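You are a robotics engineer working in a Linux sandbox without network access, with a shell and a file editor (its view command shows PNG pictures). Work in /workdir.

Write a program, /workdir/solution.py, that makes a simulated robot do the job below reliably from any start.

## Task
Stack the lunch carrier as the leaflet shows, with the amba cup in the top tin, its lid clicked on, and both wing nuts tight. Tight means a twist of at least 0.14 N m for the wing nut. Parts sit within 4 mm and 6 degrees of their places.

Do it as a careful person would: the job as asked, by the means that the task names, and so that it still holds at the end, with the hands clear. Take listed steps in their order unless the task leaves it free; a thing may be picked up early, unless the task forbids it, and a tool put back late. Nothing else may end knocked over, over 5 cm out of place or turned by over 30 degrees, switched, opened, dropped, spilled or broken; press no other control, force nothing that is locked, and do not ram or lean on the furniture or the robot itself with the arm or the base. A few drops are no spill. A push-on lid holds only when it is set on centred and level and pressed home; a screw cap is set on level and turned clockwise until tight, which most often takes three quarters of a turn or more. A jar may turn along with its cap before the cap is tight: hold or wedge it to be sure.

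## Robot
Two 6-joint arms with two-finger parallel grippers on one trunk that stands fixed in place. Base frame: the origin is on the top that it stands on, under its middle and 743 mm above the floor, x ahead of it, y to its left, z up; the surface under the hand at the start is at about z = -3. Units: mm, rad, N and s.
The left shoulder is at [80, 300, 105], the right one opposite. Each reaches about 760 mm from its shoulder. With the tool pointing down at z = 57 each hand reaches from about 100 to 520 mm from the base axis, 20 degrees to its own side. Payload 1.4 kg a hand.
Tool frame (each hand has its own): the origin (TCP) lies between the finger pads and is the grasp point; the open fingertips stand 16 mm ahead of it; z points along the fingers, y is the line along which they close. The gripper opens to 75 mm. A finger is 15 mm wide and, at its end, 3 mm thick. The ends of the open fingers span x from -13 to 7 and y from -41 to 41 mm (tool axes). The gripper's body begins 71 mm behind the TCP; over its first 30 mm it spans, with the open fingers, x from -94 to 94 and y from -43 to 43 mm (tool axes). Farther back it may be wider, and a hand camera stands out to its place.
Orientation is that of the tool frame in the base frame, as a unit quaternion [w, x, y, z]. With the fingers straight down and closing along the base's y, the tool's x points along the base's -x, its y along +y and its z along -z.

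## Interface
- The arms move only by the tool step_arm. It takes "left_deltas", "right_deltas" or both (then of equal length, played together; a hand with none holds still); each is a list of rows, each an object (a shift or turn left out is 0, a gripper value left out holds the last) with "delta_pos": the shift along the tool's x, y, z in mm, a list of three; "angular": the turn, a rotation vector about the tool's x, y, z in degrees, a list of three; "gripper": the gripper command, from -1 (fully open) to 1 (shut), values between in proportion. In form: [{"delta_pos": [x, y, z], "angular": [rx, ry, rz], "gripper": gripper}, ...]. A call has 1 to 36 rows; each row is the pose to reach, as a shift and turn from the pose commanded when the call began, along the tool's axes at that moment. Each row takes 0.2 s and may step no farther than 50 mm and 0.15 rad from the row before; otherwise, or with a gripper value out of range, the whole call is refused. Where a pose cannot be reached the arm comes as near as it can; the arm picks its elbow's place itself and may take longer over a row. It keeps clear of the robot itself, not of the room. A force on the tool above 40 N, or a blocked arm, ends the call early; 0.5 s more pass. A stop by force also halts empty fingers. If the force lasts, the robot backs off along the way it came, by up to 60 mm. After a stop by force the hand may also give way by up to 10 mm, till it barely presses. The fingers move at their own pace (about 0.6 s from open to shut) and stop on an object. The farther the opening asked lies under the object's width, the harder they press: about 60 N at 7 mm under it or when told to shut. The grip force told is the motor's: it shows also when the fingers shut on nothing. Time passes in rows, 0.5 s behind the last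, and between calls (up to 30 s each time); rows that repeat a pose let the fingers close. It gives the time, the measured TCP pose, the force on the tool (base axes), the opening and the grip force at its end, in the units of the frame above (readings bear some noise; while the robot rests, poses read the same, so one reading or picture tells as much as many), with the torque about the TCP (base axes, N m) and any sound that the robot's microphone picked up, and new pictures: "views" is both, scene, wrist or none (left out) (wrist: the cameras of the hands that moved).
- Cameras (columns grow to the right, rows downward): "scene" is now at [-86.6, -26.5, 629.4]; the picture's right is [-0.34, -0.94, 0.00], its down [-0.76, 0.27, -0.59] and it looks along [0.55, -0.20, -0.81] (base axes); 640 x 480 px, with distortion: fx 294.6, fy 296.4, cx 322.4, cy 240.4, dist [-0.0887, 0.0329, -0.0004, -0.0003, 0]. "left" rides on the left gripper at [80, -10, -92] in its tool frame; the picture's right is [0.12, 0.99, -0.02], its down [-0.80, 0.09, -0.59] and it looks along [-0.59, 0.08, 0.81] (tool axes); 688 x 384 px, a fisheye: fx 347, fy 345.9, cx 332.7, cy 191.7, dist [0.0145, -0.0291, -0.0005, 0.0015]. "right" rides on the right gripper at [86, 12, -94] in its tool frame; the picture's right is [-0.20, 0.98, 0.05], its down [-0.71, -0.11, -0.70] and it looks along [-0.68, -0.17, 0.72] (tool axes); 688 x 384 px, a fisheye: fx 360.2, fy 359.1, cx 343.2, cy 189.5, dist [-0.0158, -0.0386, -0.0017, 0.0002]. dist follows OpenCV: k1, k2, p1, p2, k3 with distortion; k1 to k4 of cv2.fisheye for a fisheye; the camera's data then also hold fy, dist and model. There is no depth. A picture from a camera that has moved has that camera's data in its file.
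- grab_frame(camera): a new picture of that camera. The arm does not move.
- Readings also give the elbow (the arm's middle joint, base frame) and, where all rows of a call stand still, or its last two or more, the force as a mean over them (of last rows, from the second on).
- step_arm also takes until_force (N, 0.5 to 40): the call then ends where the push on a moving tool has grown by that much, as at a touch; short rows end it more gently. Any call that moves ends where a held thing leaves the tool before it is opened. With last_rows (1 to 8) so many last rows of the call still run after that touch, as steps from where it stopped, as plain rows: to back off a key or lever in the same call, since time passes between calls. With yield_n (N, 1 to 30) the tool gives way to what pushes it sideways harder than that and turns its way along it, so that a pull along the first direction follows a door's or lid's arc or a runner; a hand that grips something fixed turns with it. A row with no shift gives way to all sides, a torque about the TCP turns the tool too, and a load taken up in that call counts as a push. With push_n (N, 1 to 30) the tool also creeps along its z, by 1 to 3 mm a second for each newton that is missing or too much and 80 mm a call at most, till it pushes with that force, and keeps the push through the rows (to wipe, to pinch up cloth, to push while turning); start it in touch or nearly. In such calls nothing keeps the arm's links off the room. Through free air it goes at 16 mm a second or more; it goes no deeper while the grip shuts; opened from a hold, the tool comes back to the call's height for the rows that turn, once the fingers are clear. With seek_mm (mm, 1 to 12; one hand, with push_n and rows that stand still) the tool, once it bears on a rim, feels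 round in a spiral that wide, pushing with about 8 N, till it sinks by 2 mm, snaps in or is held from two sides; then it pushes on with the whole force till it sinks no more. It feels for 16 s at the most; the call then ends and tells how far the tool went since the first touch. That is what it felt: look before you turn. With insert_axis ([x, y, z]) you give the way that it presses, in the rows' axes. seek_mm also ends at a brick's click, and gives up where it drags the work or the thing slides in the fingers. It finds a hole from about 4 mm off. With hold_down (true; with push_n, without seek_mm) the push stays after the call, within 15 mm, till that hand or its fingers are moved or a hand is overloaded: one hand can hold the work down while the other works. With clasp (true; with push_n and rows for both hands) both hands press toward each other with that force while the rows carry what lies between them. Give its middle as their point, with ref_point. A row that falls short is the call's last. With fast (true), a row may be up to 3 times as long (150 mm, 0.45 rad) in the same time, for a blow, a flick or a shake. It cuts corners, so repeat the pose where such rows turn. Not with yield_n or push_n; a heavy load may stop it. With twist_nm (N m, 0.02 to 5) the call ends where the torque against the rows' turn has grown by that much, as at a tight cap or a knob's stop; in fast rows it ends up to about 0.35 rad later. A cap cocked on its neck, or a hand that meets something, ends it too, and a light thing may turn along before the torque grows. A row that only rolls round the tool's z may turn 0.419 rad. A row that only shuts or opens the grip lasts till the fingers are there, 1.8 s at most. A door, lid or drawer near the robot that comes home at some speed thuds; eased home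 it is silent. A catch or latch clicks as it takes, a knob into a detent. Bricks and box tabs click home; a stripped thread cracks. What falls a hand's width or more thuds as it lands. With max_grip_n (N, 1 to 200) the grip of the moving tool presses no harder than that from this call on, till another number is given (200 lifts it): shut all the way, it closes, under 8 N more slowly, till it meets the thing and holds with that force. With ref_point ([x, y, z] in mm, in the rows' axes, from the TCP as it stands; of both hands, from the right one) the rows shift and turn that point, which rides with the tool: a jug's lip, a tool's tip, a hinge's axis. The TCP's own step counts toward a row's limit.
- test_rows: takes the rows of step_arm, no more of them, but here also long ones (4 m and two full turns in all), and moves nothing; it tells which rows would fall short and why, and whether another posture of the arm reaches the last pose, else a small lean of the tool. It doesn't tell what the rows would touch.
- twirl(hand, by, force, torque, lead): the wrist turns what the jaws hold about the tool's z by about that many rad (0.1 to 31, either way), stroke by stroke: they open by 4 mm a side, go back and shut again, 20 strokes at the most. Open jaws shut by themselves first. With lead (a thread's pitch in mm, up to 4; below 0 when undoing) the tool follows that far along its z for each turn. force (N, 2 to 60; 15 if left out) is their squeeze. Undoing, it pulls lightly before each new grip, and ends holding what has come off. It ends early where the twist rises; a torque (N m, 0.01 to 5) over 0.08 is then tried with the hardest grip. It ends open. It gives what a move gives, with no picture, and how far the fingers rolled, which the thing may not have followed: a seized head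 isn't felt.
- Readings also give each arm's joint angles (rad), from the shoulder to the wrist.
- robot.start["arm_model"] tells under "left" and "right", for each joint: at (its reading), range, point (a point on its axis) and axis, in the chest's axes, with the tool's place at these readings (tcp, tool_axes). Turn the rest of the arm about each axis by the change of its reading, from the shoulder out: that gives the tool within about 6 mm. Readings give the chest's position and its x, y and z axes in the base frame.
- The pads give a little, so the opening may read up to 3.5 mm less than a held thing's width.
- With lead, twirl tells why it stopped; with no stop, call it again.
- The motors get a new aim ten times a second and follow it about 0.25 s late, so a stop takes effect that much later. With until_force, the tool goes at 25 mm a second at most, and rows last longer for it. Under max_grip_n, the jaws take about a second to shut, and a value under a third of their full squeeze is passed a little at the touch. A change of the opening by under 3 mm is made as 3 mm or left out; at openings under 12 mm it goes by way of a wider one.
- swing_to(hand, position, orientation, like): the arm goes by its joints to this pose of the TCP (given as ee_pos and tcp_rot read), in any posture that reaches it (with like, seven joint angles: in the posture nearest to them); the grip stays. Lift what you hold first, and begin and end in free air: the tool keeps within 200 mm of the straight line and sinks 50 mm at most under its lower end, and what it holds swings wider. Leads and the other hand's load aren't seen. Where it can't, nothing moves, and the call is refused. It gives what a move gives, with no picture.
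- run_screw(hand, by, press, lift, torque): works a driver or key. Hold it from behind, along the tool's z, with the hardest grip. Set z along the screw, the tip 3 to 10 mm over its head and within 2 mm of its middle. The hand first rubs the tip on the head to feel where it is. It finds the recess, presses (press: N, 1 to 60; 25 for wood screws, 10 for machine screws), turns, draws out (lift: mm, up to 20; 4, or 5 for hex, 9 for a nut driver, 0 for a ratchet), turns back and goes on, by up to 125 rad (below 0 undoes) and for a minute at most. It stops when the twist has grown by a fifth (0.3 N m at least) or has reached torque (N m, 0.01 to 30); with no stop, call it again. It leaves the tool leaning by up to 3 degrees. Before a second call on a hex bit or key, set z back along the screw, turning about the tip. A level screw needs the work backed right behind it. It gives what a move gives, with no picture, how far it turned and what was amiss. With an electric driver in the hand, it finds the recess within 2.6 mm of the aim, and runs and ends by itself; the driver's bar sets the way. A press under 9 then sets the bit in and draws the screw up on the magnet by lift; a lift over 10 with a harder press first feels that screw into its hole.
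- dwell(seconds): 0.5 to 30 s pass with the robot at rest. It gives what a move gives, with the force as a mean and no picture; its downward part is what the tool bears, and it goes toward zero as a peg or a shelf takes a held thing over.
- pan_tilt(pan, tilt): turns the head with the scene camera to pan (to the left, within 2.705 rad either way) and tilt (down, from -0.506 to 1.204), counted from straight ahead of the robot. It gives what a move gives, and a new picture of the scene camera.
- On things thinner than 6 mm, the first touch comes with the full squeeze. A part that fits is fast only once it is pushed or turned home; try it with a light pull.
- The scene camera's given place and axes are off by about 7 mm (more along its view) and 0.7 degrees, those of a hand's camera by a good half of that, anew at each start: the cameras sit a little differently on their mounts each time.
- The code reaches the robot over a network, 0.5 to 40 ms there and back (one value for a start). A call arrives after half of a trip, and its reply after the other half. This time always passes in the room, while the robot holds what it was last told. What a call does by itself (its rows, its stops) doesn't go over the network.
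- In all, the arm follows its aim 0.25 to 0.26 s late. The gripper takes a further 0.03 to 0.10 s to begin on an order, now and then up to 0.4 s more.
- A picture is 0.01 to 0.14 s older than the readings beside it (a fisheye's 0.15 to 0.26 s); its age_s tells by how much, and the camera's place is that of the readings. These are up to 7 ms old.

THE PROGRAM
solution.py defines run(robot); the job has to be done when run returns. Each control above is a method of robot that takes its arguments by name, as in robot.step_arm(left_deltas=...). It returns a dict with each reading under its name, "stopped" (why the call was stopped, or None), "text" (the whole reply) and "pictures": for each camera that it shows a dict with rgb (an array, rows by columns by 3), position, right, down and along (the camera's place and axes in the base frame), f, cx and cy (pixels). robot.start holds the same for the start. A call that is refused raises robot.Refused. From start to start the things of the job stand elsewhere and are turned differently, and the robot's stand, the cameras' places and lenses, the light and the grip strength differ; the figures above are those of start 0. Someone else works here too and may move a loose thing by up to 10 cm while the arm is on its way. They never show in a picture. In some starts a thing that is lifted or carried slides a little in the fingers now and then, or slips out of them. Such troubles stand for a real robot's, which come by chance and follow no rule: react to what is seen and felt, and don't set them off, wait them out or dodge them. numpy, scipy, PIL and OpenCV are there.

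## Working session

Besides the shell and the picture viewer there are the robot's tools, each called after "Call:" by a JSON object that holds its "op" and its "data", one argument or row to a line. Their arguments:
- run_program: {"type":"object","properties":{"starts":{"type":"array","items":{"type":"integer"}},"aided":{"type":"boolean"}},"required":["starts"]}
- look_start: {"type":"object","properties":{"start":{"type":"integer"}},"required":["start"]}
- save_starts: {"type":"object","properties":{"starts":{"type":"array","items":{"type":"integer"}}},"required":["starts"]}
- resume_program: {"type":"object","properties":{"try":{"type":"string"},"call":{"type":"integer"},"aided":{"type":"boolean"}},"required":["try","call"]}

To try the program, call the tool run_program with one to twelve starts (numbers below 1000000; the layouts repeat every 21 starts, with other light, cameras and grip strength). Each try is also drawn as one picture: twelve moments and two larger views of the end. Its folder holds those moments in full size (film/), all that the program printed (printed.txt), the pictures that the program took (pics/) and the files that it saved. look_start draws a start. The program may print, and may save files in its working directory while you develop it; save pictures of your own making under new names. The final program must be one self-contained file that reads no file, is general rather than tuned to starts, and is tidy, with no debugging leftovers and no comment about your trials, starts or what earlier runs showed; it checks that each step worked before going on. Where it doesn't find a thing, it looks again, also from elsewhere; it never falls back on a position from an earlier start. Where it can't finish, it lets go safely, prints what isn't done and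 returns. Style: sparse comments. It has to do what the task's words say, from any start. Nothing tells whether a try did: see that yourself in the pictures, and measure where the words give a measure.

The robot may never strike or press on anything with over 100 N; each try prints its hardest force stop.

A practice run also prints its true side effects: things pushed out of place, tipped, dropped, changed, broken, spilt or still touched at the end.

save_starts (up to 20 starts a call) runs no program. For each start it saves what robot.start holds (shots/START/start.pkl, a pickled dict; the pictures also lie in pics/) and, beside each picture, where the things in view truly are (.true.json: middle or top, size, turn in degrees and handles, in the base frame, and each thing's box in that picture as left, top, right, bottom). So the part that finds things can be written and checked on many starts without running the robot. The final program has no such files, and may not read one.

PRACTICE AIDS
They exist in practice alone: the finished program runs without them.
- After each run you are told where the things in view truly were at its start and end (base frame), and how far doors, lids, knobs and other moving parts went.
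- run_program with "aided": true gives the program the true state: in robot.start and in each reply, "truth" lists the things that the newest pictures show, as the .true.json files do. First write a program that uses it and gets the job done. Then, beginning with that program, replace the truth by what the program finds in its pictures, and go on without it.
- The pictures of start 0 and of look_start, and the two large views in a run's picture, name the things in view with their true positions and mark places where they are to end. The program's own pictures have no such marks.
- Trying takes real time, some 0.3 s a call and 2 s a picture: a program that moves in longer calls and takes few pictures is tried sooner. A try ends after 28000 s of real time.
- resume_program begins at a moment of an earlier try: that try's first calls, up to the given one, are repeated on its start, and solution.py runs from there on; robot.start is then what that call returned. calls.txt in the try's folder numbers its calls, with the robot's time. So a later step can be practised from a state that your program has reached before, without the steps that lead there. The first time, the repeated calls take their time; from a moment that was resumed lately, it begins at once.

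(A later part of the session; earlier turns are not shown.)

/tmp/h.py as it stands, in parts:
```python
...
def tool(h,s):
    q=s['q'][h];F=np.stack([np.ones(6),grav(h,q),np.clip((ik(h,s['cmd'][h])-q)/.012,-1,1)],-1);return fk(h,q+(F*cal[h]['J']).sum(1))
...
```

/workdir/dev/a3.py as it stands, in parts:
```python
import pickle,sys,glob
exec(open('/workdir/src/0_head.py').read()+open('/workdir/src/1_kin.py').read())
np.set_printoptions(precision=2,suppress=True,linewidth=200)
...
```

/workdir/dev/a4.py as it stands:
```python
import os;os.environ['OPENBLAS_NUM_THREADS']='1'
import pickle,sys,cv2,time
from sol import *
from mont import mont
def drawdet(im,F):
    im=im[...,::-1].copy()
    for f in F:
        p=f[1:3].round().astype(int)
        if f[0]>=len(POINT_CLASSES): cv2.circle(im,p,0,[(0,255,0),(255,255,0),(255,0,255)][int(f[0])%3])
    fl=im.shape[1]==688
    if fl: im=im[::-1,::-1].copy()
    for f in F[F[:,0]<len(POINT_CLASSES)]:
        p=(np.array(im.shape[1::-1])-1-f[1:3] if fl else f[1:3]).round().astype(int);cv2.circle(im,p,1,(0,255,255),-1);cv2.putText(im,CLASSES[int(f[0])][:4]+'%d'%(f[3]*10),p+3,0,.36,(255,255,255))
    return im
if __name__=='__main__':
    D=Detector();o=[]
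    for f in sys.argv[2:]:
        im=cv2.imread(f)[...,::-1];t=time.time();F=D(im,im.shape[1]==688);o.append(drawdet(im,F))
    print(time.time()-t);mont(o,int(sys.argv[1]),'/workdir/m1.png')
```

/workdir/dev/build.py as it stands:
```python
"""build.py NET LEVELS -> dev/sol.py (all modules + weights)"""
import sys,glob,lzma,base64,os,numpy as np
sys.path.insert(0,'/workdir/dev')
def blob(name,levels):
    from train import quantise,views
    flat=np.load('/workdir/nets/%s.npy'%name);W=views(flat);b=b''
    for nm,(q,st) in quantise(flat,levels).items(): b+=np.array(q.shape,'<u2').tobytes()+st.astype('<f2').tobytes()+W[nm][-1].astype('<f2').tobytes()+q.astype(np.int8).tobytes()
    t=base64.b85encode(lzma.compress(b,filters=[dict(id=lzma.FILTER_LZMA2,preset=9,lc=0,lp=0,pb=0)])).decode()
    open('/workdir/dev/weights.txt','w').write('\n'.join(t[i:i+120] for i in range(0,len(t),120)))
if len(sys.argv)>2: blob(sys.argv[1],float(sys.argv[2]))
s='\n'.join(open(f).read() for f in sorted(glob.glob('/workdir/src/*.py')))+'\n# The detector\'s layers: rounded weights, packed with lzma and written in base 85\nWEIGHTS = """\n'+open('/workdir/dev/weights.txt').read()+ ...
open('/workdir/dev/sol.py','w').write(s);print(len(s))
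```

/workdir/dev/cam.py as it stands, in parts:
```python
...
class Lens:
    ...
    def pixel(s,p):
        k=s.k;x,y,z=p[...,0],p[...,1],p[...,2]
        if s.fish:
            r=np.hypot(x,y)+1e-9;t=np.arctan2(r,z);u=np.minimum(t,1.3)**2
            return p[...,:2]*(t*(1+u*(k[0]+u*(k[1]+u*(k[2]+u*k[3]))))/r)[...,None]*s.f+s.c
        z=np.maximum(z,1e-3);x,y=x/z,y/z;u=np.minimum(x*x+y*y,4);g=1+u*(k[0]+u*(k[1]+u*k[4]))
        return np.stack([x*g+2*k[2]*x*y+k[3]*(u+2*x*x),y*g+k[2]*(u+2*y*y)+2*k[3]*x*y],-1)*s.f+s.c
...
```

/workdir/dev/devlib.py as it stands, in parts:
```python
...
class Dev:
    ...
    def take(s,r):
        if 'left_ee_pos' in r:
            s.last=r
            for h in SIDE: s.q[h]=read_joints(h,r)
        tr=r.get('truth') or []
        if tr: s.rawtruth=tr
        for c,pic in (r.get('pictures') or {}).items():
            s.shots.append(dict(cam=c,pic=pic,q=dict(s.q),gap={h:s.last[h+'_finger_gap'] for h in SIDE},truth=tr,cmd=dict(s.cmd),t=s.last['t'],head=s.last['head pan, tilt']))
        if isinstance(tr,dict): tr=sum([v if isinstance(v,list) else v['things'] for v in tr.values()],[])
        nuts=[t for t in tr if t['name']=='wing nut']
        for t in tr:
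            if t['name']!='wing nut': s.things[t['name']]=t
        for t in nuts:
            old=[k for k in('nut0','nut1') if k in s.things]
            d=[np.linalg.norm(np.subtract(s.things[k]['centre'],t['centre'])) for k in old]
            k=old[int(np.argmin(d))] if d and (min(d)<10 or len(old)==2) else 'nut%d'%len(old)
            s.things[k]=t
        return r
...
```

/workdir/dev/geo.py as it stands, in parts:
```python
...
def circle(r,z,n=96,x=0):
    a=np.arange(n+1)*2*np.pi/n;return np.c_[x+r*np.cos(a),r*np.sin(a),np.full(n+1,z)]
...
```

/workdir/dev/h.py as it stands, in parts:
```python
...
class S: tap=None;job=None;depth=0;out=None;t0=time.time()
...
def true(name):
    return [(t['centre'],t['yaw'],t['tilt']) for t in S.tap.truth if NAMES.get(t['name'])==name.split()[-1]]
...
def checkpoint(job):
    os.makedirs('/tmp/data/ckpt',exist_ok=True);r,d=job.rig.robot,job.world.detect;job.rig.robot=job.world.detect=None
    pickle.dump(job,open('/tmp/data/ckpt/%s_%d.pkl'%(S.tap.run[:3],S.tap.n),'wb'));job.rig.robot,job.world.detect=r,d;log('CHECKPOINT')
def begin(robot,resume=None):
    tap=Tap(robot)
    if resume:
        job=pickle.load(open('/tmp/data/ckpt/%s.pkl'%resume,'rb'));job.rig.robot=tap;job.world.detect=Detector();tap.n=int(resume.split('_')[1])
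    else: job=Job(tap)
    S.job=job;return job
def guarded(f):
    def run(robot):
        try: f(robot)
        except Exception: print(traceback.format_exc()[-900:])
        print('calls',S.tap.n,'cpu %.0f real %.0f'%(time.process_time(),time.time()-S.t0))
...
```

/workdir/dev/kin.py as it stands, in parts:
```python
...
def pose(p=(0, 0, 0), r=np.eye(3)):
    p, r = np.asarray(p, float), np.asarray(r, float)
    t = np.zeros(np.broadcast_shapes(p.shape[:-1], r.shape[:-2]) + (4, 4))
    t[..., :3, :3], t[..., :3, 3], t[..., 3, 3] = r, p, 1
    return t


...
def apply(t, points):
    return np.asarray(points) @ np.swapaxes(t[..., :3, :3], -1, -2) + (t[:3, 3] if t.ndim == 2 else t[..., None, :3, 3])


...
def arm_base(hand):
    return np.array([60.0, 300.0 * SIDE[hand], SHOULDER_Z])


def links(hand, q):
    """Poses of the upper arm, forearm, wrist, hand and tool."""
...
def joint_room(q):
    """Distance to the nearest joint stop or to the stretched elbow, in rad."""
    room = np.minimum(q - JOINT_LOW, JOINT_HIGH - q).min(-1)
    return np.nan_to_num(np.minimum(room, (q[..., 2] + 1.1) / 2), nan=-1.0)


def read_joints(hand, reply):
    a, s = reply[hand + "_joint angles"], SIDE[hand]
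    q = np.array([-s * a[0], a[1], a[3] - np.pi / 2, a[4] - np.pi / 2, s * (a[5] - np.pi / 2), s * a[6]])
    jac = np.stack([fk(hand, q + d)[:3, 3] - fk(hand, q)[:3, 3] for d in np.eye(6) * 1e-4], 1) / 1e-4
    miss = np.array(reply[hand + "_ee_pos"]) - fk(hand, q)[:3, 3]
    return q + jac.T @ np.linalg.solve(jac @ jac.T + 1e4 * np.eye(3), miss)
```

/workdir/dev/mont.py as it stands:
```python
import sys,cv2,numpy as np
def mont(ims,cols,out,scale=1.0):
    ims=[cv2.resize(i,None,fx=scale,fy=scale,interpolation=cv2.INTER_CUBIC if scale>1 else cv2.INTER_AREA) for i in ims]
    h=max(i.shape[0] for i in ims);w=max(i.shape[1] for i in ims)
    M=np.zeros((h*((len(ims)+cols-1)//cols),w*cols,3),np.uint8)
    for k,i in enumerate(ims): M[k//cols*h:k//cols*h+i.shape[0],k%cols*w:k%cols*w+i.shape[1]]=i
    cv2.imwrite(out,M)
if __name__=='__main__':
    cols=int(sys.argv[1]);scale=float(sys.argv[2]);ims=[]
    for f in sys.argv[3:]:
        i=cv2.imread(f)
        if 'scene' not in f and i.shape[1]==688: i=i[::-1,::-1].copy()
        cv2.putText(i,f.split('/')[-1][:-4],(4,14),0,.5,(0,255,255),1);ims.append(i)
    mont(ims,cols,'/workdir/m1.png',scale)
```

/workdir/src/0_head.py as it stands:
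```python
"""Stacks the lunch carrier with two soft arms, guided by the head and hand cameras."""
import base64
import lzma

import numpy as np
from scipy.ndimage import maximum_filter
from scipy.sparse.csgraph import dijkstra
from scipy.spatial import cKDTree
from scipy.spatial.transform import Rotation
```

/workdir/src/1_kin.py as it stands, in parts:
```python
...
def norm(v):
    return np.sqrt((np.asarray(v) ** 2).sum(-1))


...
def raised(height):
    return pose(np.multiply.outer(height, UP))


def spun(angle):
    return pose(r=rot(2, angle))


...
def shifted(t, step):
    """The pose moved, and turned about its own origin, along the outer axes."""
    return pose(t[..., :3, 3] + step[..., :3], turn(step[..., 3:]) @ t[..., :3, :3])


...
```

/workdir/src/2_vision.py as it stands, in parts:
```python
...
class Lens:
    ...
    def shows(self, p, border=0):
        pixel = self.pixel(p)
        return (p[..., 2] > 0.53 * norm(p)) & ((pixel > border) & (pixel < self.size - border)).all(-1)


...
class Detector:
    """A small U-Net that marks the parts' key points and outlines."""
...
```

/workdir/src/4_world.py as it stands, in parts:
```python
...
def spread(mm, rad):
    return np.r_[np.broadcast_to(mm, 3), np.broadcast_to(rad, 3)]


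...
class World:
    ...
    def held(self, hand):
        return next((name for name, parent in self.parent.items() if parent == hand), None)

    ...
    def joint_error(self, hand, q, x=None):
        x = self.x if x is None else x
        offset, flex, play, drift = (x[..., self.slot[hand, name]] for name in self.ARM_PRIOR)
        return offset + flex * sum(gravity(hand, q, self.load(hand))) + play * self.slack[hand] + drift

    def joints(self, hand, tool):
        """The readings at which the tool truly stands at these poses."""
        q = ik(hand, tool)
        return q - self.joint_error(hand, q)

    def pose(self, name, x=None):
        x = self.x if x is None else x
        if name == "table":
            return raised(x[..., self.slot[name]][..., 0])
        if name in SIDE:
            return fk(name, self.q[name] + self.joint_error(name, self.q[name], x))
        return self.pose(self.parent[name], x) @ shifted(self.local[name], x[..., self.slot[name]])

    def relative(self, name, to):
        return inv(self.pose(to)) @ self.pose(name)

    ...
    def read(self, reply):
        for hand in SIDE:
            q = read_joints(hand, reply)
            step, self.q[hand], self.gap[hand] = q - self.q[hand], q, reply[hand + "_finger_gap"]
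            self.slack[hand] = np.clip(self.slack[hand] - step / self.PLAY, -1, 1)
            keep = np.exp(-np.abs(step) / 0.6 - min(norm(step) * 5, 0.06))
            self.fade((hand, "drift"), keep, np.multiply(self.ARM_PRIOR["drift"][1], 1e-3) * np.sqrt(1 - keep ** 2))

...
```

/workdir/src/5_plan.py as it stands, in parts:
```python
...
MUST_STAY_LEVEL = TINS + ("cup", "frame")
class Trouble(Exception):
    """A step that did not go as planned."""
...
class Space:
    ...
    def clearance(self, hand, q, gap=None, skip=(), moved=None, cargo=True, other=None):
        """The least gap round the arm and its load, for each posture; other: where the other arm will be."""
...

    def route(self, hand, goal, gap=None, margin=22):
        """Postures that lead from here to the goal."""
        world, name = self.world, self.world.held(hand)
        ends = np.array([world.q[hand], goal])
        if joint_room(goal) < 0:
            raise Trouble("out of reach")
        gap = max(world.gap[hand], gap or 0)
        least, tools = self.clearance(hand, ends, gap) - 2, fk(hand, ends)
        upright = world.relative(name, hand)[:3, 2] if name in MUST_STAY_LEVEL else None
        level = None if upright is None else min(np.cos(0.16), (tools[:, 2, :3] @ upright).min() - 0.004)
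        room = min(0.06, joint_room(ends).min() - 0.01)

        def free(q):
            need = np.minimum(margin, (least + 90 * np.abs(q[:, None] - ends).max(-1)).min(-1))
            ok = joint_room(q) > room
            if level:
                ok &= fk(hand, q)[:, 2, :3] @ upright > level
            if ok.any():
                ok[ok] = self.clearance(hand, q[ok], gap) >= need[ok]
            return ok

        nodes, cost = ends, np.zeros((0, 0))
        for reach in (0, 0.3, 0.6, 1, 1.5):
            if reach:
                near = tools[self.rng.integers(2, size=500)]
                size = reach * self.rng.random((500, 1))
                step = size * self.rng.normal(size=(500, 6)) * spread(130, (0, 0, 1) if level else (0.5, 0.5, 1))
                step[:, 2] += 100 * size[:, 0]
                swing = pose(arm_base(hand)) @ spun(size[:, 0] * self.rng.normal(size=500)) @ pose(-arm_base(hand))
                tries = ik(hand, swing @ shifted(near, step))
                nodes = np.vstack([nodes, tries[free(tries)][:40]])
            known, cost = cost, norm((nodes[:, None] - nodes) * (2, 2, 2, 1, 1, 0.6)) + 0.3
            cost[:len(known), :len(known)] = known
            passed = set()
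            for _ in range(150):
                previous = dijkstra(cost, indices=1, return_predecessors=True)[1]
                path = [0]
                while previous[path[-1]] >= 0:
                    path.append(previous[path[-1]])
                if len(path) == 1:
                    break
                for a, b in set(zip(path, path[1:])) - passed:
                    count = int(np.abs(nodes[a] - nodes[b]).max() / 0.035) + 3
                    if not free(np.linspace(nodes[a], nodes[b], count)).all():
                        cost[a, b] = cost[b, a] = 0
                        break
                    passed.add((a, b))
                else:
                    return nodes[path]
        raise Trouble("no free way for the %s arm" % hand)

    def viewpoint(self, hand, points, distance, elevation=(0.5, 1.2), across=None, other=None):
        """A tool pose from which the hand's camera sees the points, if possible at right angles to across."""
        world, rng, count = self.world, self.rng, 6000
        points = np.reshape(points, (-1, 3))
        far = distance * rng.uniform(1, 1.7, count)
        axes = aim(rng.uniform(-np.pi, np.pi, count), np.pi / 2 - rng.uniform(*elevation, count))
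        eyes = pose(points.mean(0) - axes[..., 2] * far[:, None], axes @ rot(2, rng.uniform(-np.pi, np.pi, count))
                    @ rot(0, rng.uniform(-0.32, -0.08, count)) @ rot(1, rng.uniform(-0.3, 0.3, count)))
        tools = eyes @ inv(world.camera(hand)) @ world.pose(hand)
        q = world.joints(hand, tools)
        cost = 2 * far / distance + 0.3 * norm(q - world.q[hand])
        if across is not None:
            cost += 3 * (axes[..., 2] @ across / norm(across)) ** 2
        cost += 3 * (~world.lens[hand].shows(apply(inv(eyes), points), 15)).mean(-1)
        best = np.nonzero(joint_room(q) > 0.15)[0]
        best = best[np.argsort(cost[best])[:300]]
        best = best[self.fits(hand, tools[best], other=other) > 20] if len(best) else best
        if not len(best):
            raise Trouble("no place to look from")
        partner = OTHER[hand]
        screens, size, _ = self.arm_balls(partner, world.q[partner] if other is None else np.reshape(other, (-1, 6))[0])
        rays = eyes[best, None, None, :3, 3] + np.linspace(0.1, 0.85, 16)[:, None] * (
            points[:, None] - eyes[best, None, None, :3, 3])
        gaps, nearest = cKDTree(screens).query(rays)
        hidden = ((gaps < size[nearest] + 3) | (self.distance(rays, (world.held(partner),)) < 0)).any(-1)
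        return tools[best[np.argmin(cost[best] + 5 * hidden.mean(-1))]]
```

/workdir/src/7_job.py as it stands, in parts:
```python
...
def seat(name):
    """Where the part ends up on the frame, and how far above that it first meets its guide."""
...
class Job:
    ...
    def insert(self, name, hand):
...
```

```bash
cd /workdir/dev; cat > logs.py <<'E'
import os;os.environ['OPENBLAS_NUM_THREADS']='1'
import pickle,glob,cv2,sys
from sol import *
np.set_printoptions(precision=2,suppress=True,linewidth=190)
def events(run):
    f=open(glob.glob('/tmp/data/logs/%03d_*'%int(run))[0],'rb')
    while True:
        try: yield pickle.load(f)
        except Exception: return
def dec(p): return {**p,'rgb':cv2.imdecode(p['rgb'],1)}
def shots(run):
    n=-1;out=[];last=None
    for e in events(run):
        if e[0]=='n': n=e[1]
        if e[0]=='call':
            n+=1;r=e[3]
            if 'left_ee_pos' in r: last=r
        if e[0]=='see': out.append(dict(n=n,cam=e[1],pic=r['pictures'][e[1]],truth=r.get('truth'),reply=last,**e[2]))
    return out
def load(name):
    return pickle.load(open('/tmp/data/ckpt/%s.pkl'%name,'rb'))
E
cat > view.py <<'E'
"""view.py RUN COLS MODE(m model,d detections,- none; z = zoom on centre) calls..."""
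from logs import *
from mont import mont
from a4 import drawdet
Z=shots(sys.argv[1]);mode=sys.argv[3];D=Detector();o=[]
want=[]
for a in sys.argv[4:]:
    if ':' in a: a=[int(x) for x in a.split(':')];want+=[s for s in Z if a[0]<=s['n']<=a[1]][::a[2] if len(a)>2 else 1]
    else: want+=[min(Z,key=lambda s:abs(s['n']-int(a)))]
for s in want:
    p=dec(s['pic']);im=p['rgb'].copy();L=Lens(p);fl=s['cam']!='scene';V=inv(s['camera']);z=2 if 'z' in mode else 1
    im=drawdet(im,D(im,fl) if 'd' in mode else np.zeros((0,5)));im=cv2.resize(im,None,fx=z,fy=z,interpolation=cv2.INTER_CUBIC)
    im=(255*(im/255)**.75).astype(np.uint8)
    def px(P):
        u=L.pixel(P);return (((L.size-1-u if fl else u)+.5)*z-.5)
    if 'm' in mode:
        for n,T in s['poses'].items():
            if n in SIDE: g=s['reply'][n+'_finger_gap'];M=np.array([(1,k*(g/2+1.3),15.5) for k in(1,-1)]);lines=[]
            else: M=np.array([q for _,q in PARTS[n].marks])*s['scale'];lines=PARTS[n].lines
            P=apply(V@T,M)
            for u in px(P[L.shows(P)]): cv2.circle(im,(u*16).astype(int),32,(0,0,255),1,cv2.LINE_AA,4)
            for _,l in lines:
                P=apply(V@T,l[::2]*s['scale'])
                for u in px(P[L.shows(P)]): cv2.circle(im,(u*16).astype(int),6,(0,255,0),-1,cv2.LINE_AA,4)
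    if z>1:
        H,W=p['rgb'].shape[:2];c=np.array([W,H]);foc=os.environ.get('F');foc=foc or next((n for n,q in s['parent'].items() if q in SIDE),s['cam'] if fl else None)
        if foc in s['poses']: c=px(apply(V@s['poses'][foc],[0,0,10.]))
        x,y=np.clip(c-[W/2,H/2],0,[W,H]).astype(int);im=im[y:y+H,x:x+W]
        if 'c' in mode: im=im[:,(W-344)//2:(W+344)//2]
    im=np.ascontiguousarray(im);cv2.putText(im,'%d %s'%(s['n'],s['cam']),(4,16),0,.55,(0,255,255));o.append(im)
mont(o,int(sys.argv[2]),'/workdir/m1.png')
E
sed -i "s/tap.n=int(resume.split('_')\[1\])/tap.n=int(resume.split('_')[1]);tap.dump('n',tap.n)/" h.py
python3 view.py 14 2 md 16 20 24 28
python3 - <<'E'
from logs import *
j=load('014_28');w=j.world;sp=j.space
goal=w.joints('right',j.goal('red',seat('red')[1]*w.scale+20)@spun(np.pi)@w.relative('right','red'))
print(w.q['right'],goal,joint_room(goal),sp.clearance('right',np.array([w.q['right'],goal])))
Q=np.linspace(w.q['right'],goal,12);print(sp.clearance('right',Q),np.arccos(fk('right',Q)[:,2,:3]@w.relative('red','right')[:3,2]))
for h in SIDE:
    for k in w.ARM_PRIOR: print(h,k,w.x[w.slot[h,k]]*1e3)
E
```

```text
[ 0.52  0.78 -0.54 -0.84  0.68  0.76] [ 0.49 -0.3   0.23 -0.71 -0.56 -0.53] 0.6635463781259467 [21.03  7.71]
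[ 21.03  30.81  43.17  38.43  10.71 -12.92  -6.3   17.01  32.51  17.07  13.51   7.71] [0.01 0.07 0.12 0.16 0.18 0.19 0.18 0.16 0.12 0.07 0.02 0.07]
left offset [  0.81   8.31 -12.68  31.27  -0.39  68.16]
left flex [ 0.    3.49 -2.07 12.25 24.84  9.99]
left play [3.37 2.11 1.61 0.47 2.52 2.9 ]
left drift [0.07 0.02 0.   0.93 0.03 0.49]
right offset [-5.75  5.61  6.78 14.66 17.98 26.29]
right flex [ 0.    0.03  1.29  8.52 10.32 10.14]
right play [4.17 0.69 1.56 0.26 1.73 4.14]
right drift [-0.99 -0.54 -0.36 -1.07 -0.39 -0.86]
```

View /workdir/m1.png

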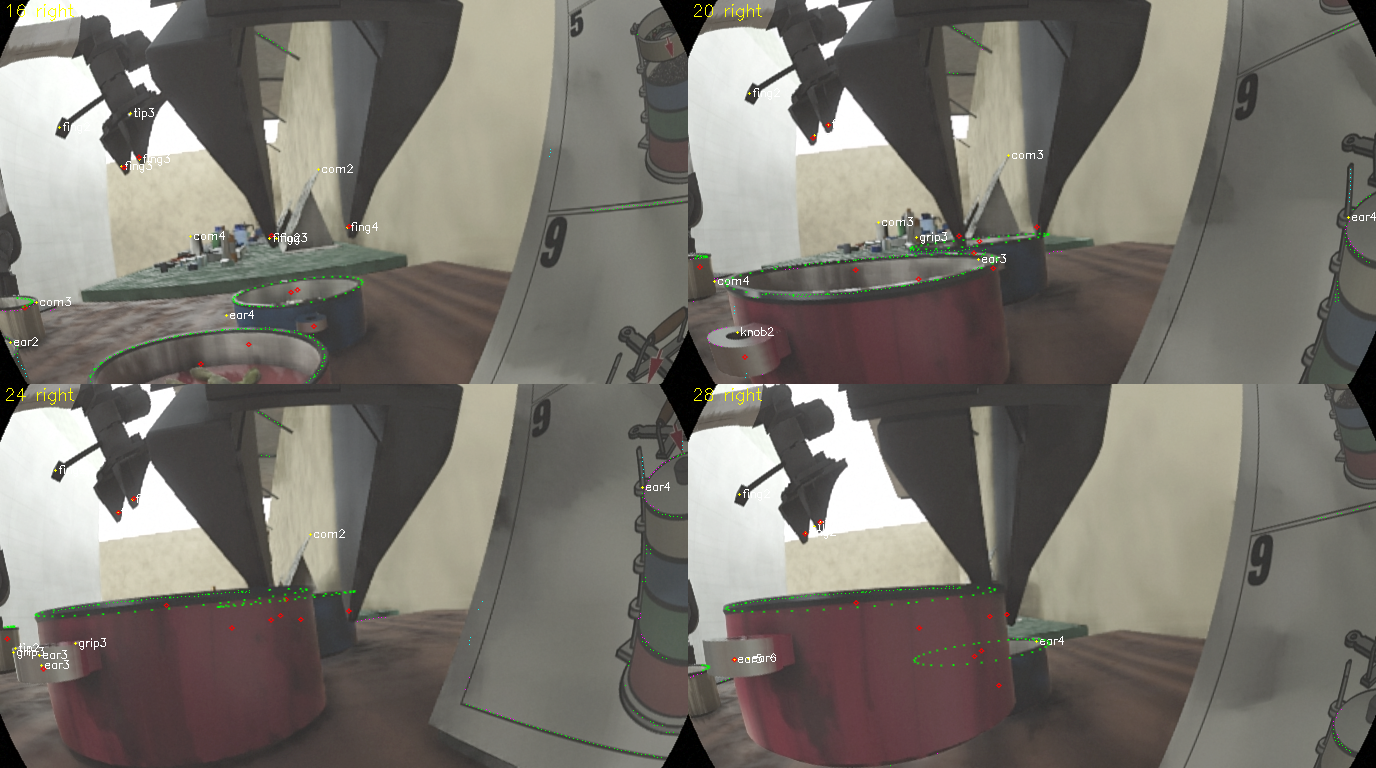

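```bash
cd /workdir/dev; python3 - <<'E'
from logs import *
import time
j=load('014_28');w=j.world;sp=j.space
T=j.goal('red',seat('red')[1]*w.scale+20)@spun(np.pi)@w.relative('right','red')
for dz in (0,10,20,40,60):
    q=w.joints('right',raised(dz)@T);print(dz,q,joint_room(q),sp.clearance('right',q[None]),sp.clearance('right',q[None],cargo=False))
for dz in (0,10,20,40,60,150,200):
    q=w.joints('right',raised(dz)@w.pose('right'));print(dz,q,joint_room(q),sp.clearance('right',q[None]))
for lean in np.arange(.2,1.1,.15):
    print(round(lean,2),[round(float(joint_room(ik('right',pose((60+r,-300,250),aim(0,lean))))),2) for r in (200,250,300,350,400,450,500,550)])
E
```

```text
0 [ 0.49 -0.3   0.23 -0.71 -0.56 -0.53] 0.6635463781259467 [7.71] [52.]
10 [ 0.49 -0.29  0.18 -0.67 -0.56 -0.53] 0.6325024742116294 [8.65] [52.]
20 [ 0.49 -0.28  0.13 -0.63 -0.56 -0.53] 0.5943061464202767 [15.59] [52.]
40 [ 0.49 -0.25  0.02 -0.55 -0.56 -0.53] 0.5167571318112139 [34.18] [52.]
60 [ 0.49 -0.21 -0.1  -0.47 -0.56 -0.53] 0.43669771318688555 [52.] [52.]
0 [ 0.52  0.78 -0.54 -0.84  0.68  0.76] 0.28113730024085937 [20.97]
10 [ 0.52  0.78 -0.58 -0.8   0.68  0.76] 0.2617575160725615 [24.48]
20 [ 0.52  0.78 -0.62 -0.76  0.68  0.76] 0.2404521473185977 [29.57]
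40 [ 0.52  0.8  -0.72 -0.67  0.68  0.76] 0.1906096006178022 [39.74]
60 [ 0.52  0.82 -0.85 -0.57  0.68  0.76] 0.12654589876901345 [47.53]
150 [nan nan nan nan nan nan] -1.0 [nan]
200 [nan nan nan nan nan nan] -1.0 [nan]
0.2 [-0.13, -0.11, -0.15, -0.28, -1.0, -1.0, -1.0, -1.0]
0.35 [0.0, 0.04, 0.05, 0.0, -0.19, -1.0, -1.0, -1.0]
0.5 [0.13, 0.2, 0.24, 0.23, 0.18, -1.0, -1.0, -1.0]
0.65 [0.22, 0.36, 0.42, 0.45, 0.39, 0.24, -1.0, -1.0]
0.8 [0.11, 0.36, 0.61, 0.59, 0.51, 0.4, 0.25, -1.0]
0.95 [0.0, 0.25, 0.5, 0.69, 0.62, 0.53, 0.41, 0.25]
1.1 [-0.09, 0.16, 0.41, 0.66, 0.72, 0.64, 0.54, 0.41]
```

```bash
cd /workdir; python3 - <<'E'
p='src/5_plan.py';s=open(p).read()
a=s.index('    def route(');b=s.index('    def viewpoint(')
s=s[:a]+'''    def route(self, hand, goal, gap=None, margin=22):
        """Postures that lead from here to the goal: trees grow from both ends until they meet."""
        world, name, rng = self.world, self.world.held(hand), self.rng
        ends = np.array([world.q[hand], goal])
        if joint_room(goal) < 0:
            raise Trouble("out of reach")
        gap = max(world.gap[hand], gap or 0)
        least, tools = self.clearance(hand, ends, gap) - 2, world.tool(hand, ends)
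        upright = world.relative(name, hand)[:3, 2] if name in MUST_STAY_LEVEL else None
        level = None if upright is None else min(np.cos(0.16), (tools[:, 2, :3] @ upright).min() - 0.004)
        room = min(0.06, joint_room(ends).min() - 0.01)

        def free(q):
            need = np.minimum(margin, (least + 70 * np.abs(q[:, None] - ends).max(-1)).min(-1))
            ok = joint_room(q) > room
            if level:
                ok &= world.tool(hand, q)[:, 2, :3] @ upright > level
            if ok.any():
                ok[ok] = self.clearance(hand, q[ok], gap) >= need[ok]
            return ok

        def line(a, b):
            return np.linspace(a, b, int(np.abs(a - b).max() / 0.03) + 3)

        def grow(tree, target):
            branch = min(tree, key=lambda path: norm((path[-1] - target) * (2, 2, 2, 1, 1, 0.6)))
            postures = line(branch[-1], target)
            ok = free(postures)
            tree.append(branch + [target if ok.all() else postures[ok.argmin() * 3 // 4]])
            return ok.all()

        def targets():
            yield ends[0]
            for lift in (40, 100, 180):
                yield from world.joints(hand, raised(lift) @ tools[::-1])
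            for reach in (0.4, 0.7, 1, 1, 1.5, 1.5):
                size = reach * rng.random((500, 1))
                step = size * rng.normal(size=(500, 6)) * spread(130, (0, 0, 1) if level else (0.5, 0.5, 1))
                step[:, 2] += 100 * size[:, 0]
                swing = pose(arm_base(hand)) @ spun(size[:, 0] * rng.normal(size=500)) @ pose(-arm_base(hand))
                tries = world.joints(hand, swing @ shifted(tools[rng.integers(2, size=500)], step))
                yield from tries[free(tries)][:50]

        trees = [[ends[0]]], [[ends[1]]]
        for count, target in enumerate(targets()):
            if joint_room(target) > room:
                grow(trees[count % 2], target)
                if grow(trees[1 - count % 2], trees[count % 2][-1][-1]):
                    break
        else:
            raise Trouble("no free way for the %s arm" % hand)
        corners = trees[0][-1] + trees[1][-1][::-1]
        path = np.vstack([line(a, b)[::-4][::-1] for a, b in zip(corners, corners[1:])] + [goal])
        short = [ends[0]]
        while len(path):
            far = next((i for i in range(len(path) - 1, 0, -1) if free(line(short[-1], path[i])).all()), 0)
            short, path = short + [path[far]], path[far + 1:]
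        return np.array(short)

'''+s[b:]
open(p,'w').write(s)
p='src/4_world.py';s=open(p).read()
s=s.replace('''    def joints(self, hand, tool):''','''    def tool(self, hand, q, x=None):
        return fk(hand, q + self.joint_error(hand, q, x))

    def joints(self, hand, tool):''').replace("return fk(name, self.q[name] + self.joint_error(name, self.q[name], x))","return self.tool(name, self.q[name], x)")
open(p,'w').write(s)
p='src/0_head.py';s=open(p).read();s=s.replace("from scipy.sparse.csgraph import dijkstra\n","");open(p,'w').write(s)
E
cd dev; python3 build.py; python3 - <<'E'
from logs import *
import time
j=load('014_28');w=j.world;sp=j.space
T=j.goal('red',seat('red')[1]*w.scale+20)@spun(np.pi)@w.relative('right','red')
for i in range(3):
    t=time.time();print(sp.route('right',w.joints('right',T)),time.time()-t)
E
cat > e3.py <<'E'
from h import *
@guarded
def run(robot):
    job=begin(robot,'014_28');w=job.world
    name='red';S.focus=(name,'frame')
    job.insert(name,'right');checkpoint(job)
    print(name,true(name),true('frame'))
E
sed -i 's/print(traceback.format_exc()\[-900:\])/print(*[l for l in traceback.format_exc().split("\\n") if l and not l.startswith("    ")][-4:],sep="\\n")/' h.py
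cat > /workdir/dev/tr.sh <<'E'
#!/bin/bash
# tr.sh [run] [from call] [to call]
d=$(ls -d /workdir/runs/* | tail -1); [ -n "$1" ] && [ "$1" != - ] && d=$(ls -d /workdir/runs/$(printf %03d $1)_*)
awk -v a=${2:-0} -v b=${3:-99999} '$1>=a && $1<=b' $d/trace.txt | sed -E 's/^ *([0-9]+) +[0-9.]+ /\1/; s/\[ +/[/g; s/([0-9]\.?) +/\1 /g; s/\. / /g; s/\.\]/]/g' | cut -c1-${W:-170}
E
chmod +x tr.sh
```

```text
369655
[[ 0.52  0.78 -0.54 -0.84  0.68  0.76]
 [ 0.48  0.51 -0.35 -0.82  0.41  0.48]
 [ 0.34  0.18 -0.13 -0.83  0.19  0.23]
 [ 0.41 -0.22 -0.05 -0.6  -0.31 -0.27]
 [ 0.39 -0.38  0.16 -0.57 -0.53 -0.5 ]
 [ 0.49 -0.3   0.23 -0.71 -0.56 -0.53]] 0.8696002960205078
[[ 0.52  0.78 -0.54 -0.84  0.68  0.76]
 [ 0.44  0.31 -0.28 -0.73  0.38  0.43]
 [-0.02 -0.28 -0.07 -0.54  0.21  0.19]
 [ 0.46 -0.31  0.12 -0.59 -0.56 -0.54]
 [ 0.49 -0.3   0.23 -0.71 -0.56 -0.53]] 1.036832571029663
[[ 0.52  0.78 -0.54 -0.84  0.68  0.76]
 [ 0.48  0.52 -0.39 -0.81  0.45  0.51]
 [ 0.31 -0.08 -0.14 -0.67 -0.13 -0.12]
 [ 0.51 -0.09  0.13 -0.84 -0.33 -0.33]
 [ 0.49 -0.3   0.23 -0.71 -0.56 -0.53]] 0.7753691673278809
```

Call:
{"op": "resume_program", "data": {
  "try": "014_start0",
  "call": 28,
  "aided": true
}}

```text
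start 0: the program ran to its end; ended at 92 s after 66 calls; force stops 0; side effects: none; picture: runs/015_start0/film.png
truly, at the start (base frame, mm): carrier frame middle [389.0, -166.0, 101.0], turned -27.0 degrees; red stew tin middle [453.0, 50.0, 19.0], turned -103.0 degrees; green dolma tin middle [294.0, 18.0, 19.0], turned -83.0 degrees; blue rice tin middle [502.0, 197.0, 19.0], turned 94.0 degrees; cream salad tin middle [173.0, 193.0, 19.0], turned -84.0 degrees; amba cup middle [149.0, -530.0, 10.0], turned -32.0 degrees; steel carrier lid middle [401.0, -368.0, 11.0], turned 169.0 degrees; carrier handle middle [221.0, -268.0, 21.0], turned -104.0 degrees; yellow cup lid middle [210.0, -634.0, 2.0], turned -6.0 degrees; wing nut middle [268.0, -481.0, 3.0], turned 62.0 degrees; wing nut middle [320.0, -497.0, 3.0], turned -64.0 degrees; peg block middle [418.0, -512.0, 18.0], turned -112.0 degrees; lunch carrier leaflet middle [637.0, -207.0, 132.0], turned -85.0 degrees
truly, at the end (base frame, mm): carrier frame middle [394.0, -171.0, 101.0], turned -44.0 degrees; red stew tin middle [399.0, -164.0, 24.0], turned 144.0 degrees; green dolma tin middle [294.0, 18.0, 19.0], turned -83.0 degrees; blue rice tin middle [502.0, 197.0, 19.0], turned 94.0 degrees; cream salad tin middle [173.0, 193.0, 19.0], turned -84.0 degrees; steel carrier lid middle [401.0, -368.0, 11.0], turned 169.0 degrees; carrier handle middle [221.0, -268.0, 21.0], turned -104.0 degrees; yellow cup lid middle [210.0, -634.0, 2.0], turned -6.0 degrees; wing nut middle [268.0, -481.0, 3.0], turned 62.0 degrees; wing nut middle [320.0, -497.0, 3.0], turned -64.0 degrees; lunch carrier leaflet middle [637.0, -207.0, 132.0], turned -85.0 degrees; peg block middle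 [418.0, -512.0, 18.0], turned -112.0 degrees
red [([399.0, -164.0, 24.0], 144.0, 0)] [([394.0, -171.0, 101.0], -44.0, 0)]
calls 94 cpu 7 real 122
```

```bash
/workdir/dev/tr.sh | head -120
```

```text
28 insert red right
28 best_turn red right T[384 -170 -1]/154 (0,86.2,192)
28 -> T[0 0 0]/180
28 travel right T[363 -217 235]/167
29 watch right [[439.9 -197.1 197.2]
29 travel left T[404 -84 219]/-165 75
31 see right red:2.6 block:0.7 | frame[-5 -4.5 -5.8 1.3] red[-0.6 1.1 -6.7 -1.5]
32 see left green:2.0 lid:0.5 handl:1.5 frame:2.0 red:2.0 | frame[-3.9 -3.7 -5.5 0.8] red[-5.2 -1 -6.5 -2.3]
32 slide right T[367 -214 224]/167 mm=6 learn=True
33 align red right fn 0.8
34 see right red:2.7 block:0.6 | frame[-3.9 -3.6 -5.2 0.8] red[-4.6 -2.5 -5.9 -2.7]
35 see left green:2.0 handl:1.8 frame:2.0 red:2.0 | frame[-3.8 -3.8 -5.1 1.1] red[-5.1 -2.7 -5.7 -2.8]
35 nudge right [3 2.1 -8.9 0 -0 0 ] [381.9 -171.6 210.9] [0.5 0.5 1.5 0 0 0 ]
37 see right frame:0.6 red:2.6 block:0.6 | frame[-4.7 -3.4 -4.7 0.6] red[-4.6 -5 -5.2 -3.4]
38 see left green:2.0 handl:1.8 frame:2.0 red:2.0 | frame[-5 -3.1 -4.4 0.5] red[-5.3 -4.5 -5.5 -3 ]
38 nudge right [2 3.4 2.6 0 -0 -0 ] [381.7 -172.4 200.2] [0.5 0.5 1.5 0 0 0 ]
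40 see right frame:0.9 red:2.6 block:0.7 | frame[-5 -3 -4.3 0.5] red[-5.3 -5 -5.6 -3.6]
41 see left green:2.0 handl:1.8 frame:2.0 red:2.0 | frame[-5.2 -2.8 -4 0.7] red[-5.1 -4.9 -5.2 -3.8]
41 nudge right [0.7 1.2 1.8 -0 0 0 ] [382.9 -170 201.5] [0.5 0.5 1.5 0 0 0 ]
43 see right frame:0.9 red:2.6 block:0.6 | frame[-5.3 -2.8 -3.9 0.7] red[-5 -4.9 -6 -4 ]
44 see left green:2.0 handl:1.9 frame:2.0 red:2.0 | frame[-5.4 -2.6 -3.7 0.8] red[-4.8 -4.8 -5.2 -4.1]
44 nudge right [0.2 1.4 1.2 -0 0 0 ] [383.2 -169.9 202.5] [0.5 0.5 1.5 0 0 0 ]
46 see right frame:0.5 red:2.6 block:0.7 | frame[-5.4 -2.5 -3.6 0.8] red[-4.6 -3.8 -4.9 -4.2]
47 see left green:2.0 handl:1.8 frame:2.0 red:2.0 | frame[-5.4 -2.4 -3.4 0.8] red[-5.1 -3.9 -4.6 -4.2]
47 nudge right [1.5 0.6 1.9 -0 0 -0 ] [381.9 -168.9 202.1] [0.5 0.5 1.5 0 0 0 ]
49 see right frame:0.5 red:2.6 block:0.6 | frame[-5.4 -2.3 -3.3 0.8] red[-4.5 -4.3 -4 -4.3]
50 see left green:2.0 handl:1.9 frame:2.0 red:2.0 | frame[-5.6 -2.2 -3.2 0.9] red[-4.6 -4.2 -4 -4.4]
50 slide right T[365 -212 211]/167 mm=3
52 see right frame:0.4 red:2.6 block:0.6 | frame[-5.7 -2 -3.1 0.8] red[-5.1 -4.2 -5.2 -4.1]
53 see left green:2.0 lid:0.8 handl:1.9 frame:2.0 red:2.0 | frame[-5.6 -1.9 -2.9 0.8] red[-5.1 -4.2 -4.1 -4.1]
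53 slide right T[365 -211 224]/167 mm=5
54 align red right fn 0.8
55 see right red:2.6 block:0.6 | frame[-5.7 -1.8 -2.8 0.8] red[-5.5 -4.2 -4.4 -3.7]
56 see left green:2.0 handl:1.9 frame:2.0 red:2.0 | frame[-5.6 -1.5 -2.6 1.1] red[-5.2 -4.2 -3.4 -3.8]
56 nudge right [0.4 1.5 -2.4 -0 -0 0 ] [382.8 -169.2 207.2] [0.5 0.5 1.5 0 0 0 ]
58 see right frame:1.2 red:2.6 block:0.6 | frame[-5.8 -1.6 -2.3 1.1] red[-5.7 -4.4 -4 -4.3]
59 see left green:2.0 handl:1.7 frame:2.0 red:2.0 | frame[-5.8 -1.5 -2.3 1.2] red[-5.6 -4.4 -4 -4.4]
59 nudge right [-1.5 -0.1 -2.5 -0 0 0 ] [384.4 -167.4 207.6] [0.5 0.5 1.5 0 0 0 ]
61 see right frame:0.6 red:2.7 block:0.6 | frame[-5.8 -1.5 -2.3 1.2] red[-4.7 -4.2 -3.2 -5 ]
62 see left green:2.0 handl:1.9 frame:2.0 red:2.0 | frame[-5.8 -1.4 -2.1 1.3] red[-4.9 -4.3 -3.1 -5.1]
62 slide right T[366 -211 212]/169 mm=3
64 see right frame:0.8 red:2.7 block:0.7 | frame[-5.9 -1.4 -2.2 1.3] red[-5.5 -4.9 -2.9 -4.2]
65 see left green:2.0 lid:0.4 handl:1.7 frame:2.1 red:2.0 | frame[-6.2 -1.4 -2 1.2] red[-5.4 -4.6 -2.6 -4.2]
65 slide right T[365 -211 194]/168 mm=6
67 see right frame:1.0 red:2.6 block:0.6 | frame[-6.3 -0.5 -2 1.1] red[-6 -5.4 -3.3 -3.9]
68 see left green:2.0 handl:1.8 frame:2.0 red:2.0 secon:1.4 | frame[-6.2 -0.7 -1.6 0.7] red[-5.4 -5.1 -2.7 -3.8]
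68 slide right T[364 -211 170]/168 mm=6
70 see right frame:1.6 red:2.7 block:0.4 | frame[-6.3 -0.7 -1.5 1.6] red[-6.6 -4.9 -3.9 -4.8]
71 see left green:2.0 handl:1.6 frame:2.0 red:2.1 secon:1.6 | frame[-6.8 -1.1 -1.2 1.6] red[-6.3 -4 -2.8 -3.3]
71 slide right T[363 -211 145]/166 mm=6
73 see right frame:1.0 red:2.6 block:0.4 | frame[-8.5 -1.3 -0.9 0.3] red[-6.9 -4 -2.9 -3.5]
74 see left green:2.0 handl:1.8 frame:1.6 red:2.4 secon:1.6 | frame[-7.5 -1 -0.5 0.1] red[-6.1 -3 -1.2 -1.8]
74 slide right T[361 -211 120]/163 mm=6
76 see right frame:1.1 red:2.5 block:0.5 secon:2.0 | frame[-8.2 -1.2 -0.3 0.6] red[-6.2 -2.2 -0.3 -1.7]
77 see left green:1.9 handl:1.1 frame:1.4 red:2.1 | frame[-7.9 -0.3 0.9 1.2] red[-6 -1.5 1.4 -1.1]
77 slide right T[359 -210 97]/161 mm=6
79 see right lid:2.3 frame:1.5 red:2.6 block:0.3 secon:1.9 | frame[-7.8 -0.5 1.3 0.1] red[-7.3 -2.5 0.8 -2.3]
80 see left green:1.8 handl:0.9 frame:1.8 red:2.4 | frame[-7.2 -0.2 1.9 0.2] red[-6.5 -2.4 2 -2.3]
80 slide right T[357 -211 73]/159 mm=6
82 see right lid:1.0 frame:2.0 red:2.7 secon:2.0 | frame[-7.5 -2 1.4 0.5] red[-6.6 -2.7 2.5 -1.7]
83 see left green:1.9 lid:0.2 handl:1.1 frame:1.8 red:2.7 | frame[-7.2 -1.4 2 0.8] red[-6.8 -1.7 3.2 -1.1]
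83 slide right T[354 -212 54]/156 mm=6
84 ! step_arm  the right forearm leant on something, up to 5 N
85 see right lid:0.2 frame:2.0 red:2.4 secon:1.9 | frame[-7.6 -0.9 2.1 0 ] red[-7.4 -1.4 5.6 -1.6]
86 see left green:2.0 lid:0.3 handl:0.7 frame:2.0 red:3.0 | frame[-7.3 -0.4 2.6 0.3] red[-7.3 -0.6 6 -1.4]
86 slide right T[353 -211 48]/154 mm=6
87 ! step_arm  the right forearm leant on something, up to 9 N
88 see right frame:2.0 red:2.6 secon:1.6 | frame[-11.8 -0.9 2 1.6] red[-7.4 -1 4.7 -1.6]
89 see left green:1.8 lid:0.2 handl:0.7 frame:1.2 red:2.8 | frame[-7.3 -0.8 2.2 0.1] red[-6.4 -0.5 5.6 -1.6]
89 release red right frame
90 ! step_arm  the right forearm leant on something, up to 5 N
90 jaws right 20.8
91 -> 20.6
91 slide right T[365 -204 94]/151
93 see right lid:2.1 frame:2.0 red:2.0 block:0.4 nut:1.4 secon:1.5 | frame[-8.6 0.5 2.6 1.1] red[-6.5 0.2 5.7 -2.7]
94 see left green:1.8 handl:1.3 frame:2.0 red:2.4 | frame[-7.5 0.3 2.9 0.8] red[-6.6 -0.7 5.9 -2.3]
94 CHECKPOINT
```

```bash
cd /workdir/dev; python3 view.py 15 2 md 61 62 70 71 88 89
```

```text
(no output)
```

View /workdir/m1.png

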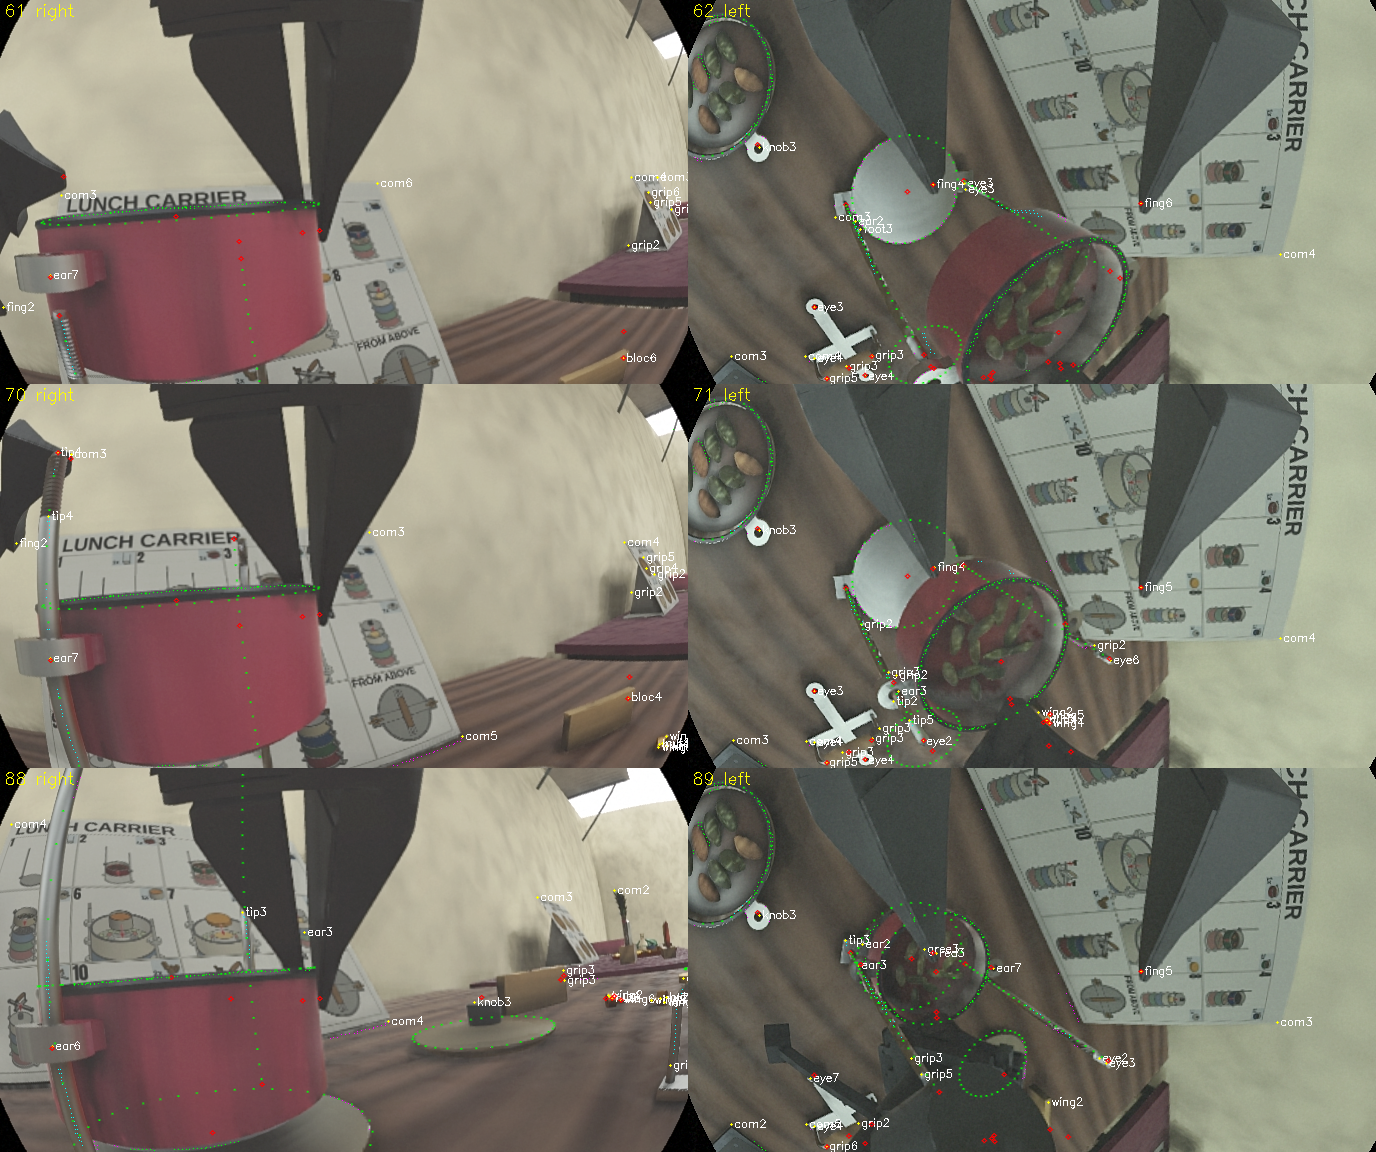

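```bash
cd /workdir/dev; ls ../runs/015*/film; python3 - <<'E'
from logs import *
from mont import mont
fs=sorted(glob.glob('../runs/015*/film/*'))
mont([cv2.imread(f) for f in fs[-6:-2]],2,'/workdir/m1.png')
for s in shots(15):
    if s['n'] in (82,85,88):
        for h in SIDE:
            q=read_joints(h,s['reply']);print(s['n'],h,q,[l[:3,3].round() for l in links(h,q)],s['reply'][h+'_contact_force'])
E
```

```text
00_0s.png
01_5s.png
02_16s.png
03_21s.png
04_31s.png
05_49s.png
06_54s.png
07_67s.png
08_73s.png
09_80s.png
10_92s.png
11_92s.png
82 left [-0.52  0.4  -0.01 -1.33 -0.97  1.6 ] [array([ 77., 290., 105.]), array([167., 239., 348.]), array([384., 115., 310.]), array([436.,  86., 266.]), array([396., -79., 233.])] [-5.3, 3.4, -1.8]
82 right [ 0.56 -0.16  0.76 -1.19 -0.71 -0.76] [array([  77., -289.,  105.]), array([  41., -312.,  366.]), array([ 241., -187.,  277.]), array([ 276., -165.,  216.]), array([ 368., -208.,   77.])] [0.2, 0.4, -0.1]
85 left [-0.52  0.4  -0.01 -1.33 -0.97  1.6 ] [array([ 77., 290., 105.]), array([167., 239., 348.]), array([384., 115., 310.]), array([436.,  86., 266.]), array([396., -79., 233.])] [-4.8, 2.4, -2.0]
85 right [ 0.57 -0.13  0.79 -1.22 -0.74 -0.83] [array([  77., -289.,  105.]), array([  49., -307.,  367.]), array([ 243., -183.,  264.]), array([ 276., -162.,  202.]), array([ 367., -208.,   63.])] [-1.6, -1.6, 1.1]
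88 left [-0.52  0.4  -0.01 -1.33 -0.97  1.6 ] [array([ 77., 290., 105.]), array([167., 239., 348.]), array([384., 115., 310.]), array([436.,  86., 266.]), array([396., -79., 233.])] [-4.2, 3.3, -0.9]
88 right [ 0.57 -0.09  0.73 -1.17 -0.74 -0.91] [array([  77., -289.,  105.]), array([  58., -301.,  368.]), array([ 252., -176.,  268.]), array([ 283., -156.,  203.]), array([ 371., -203.,   63.])] [-2.4, -5.0, -1.7]
```

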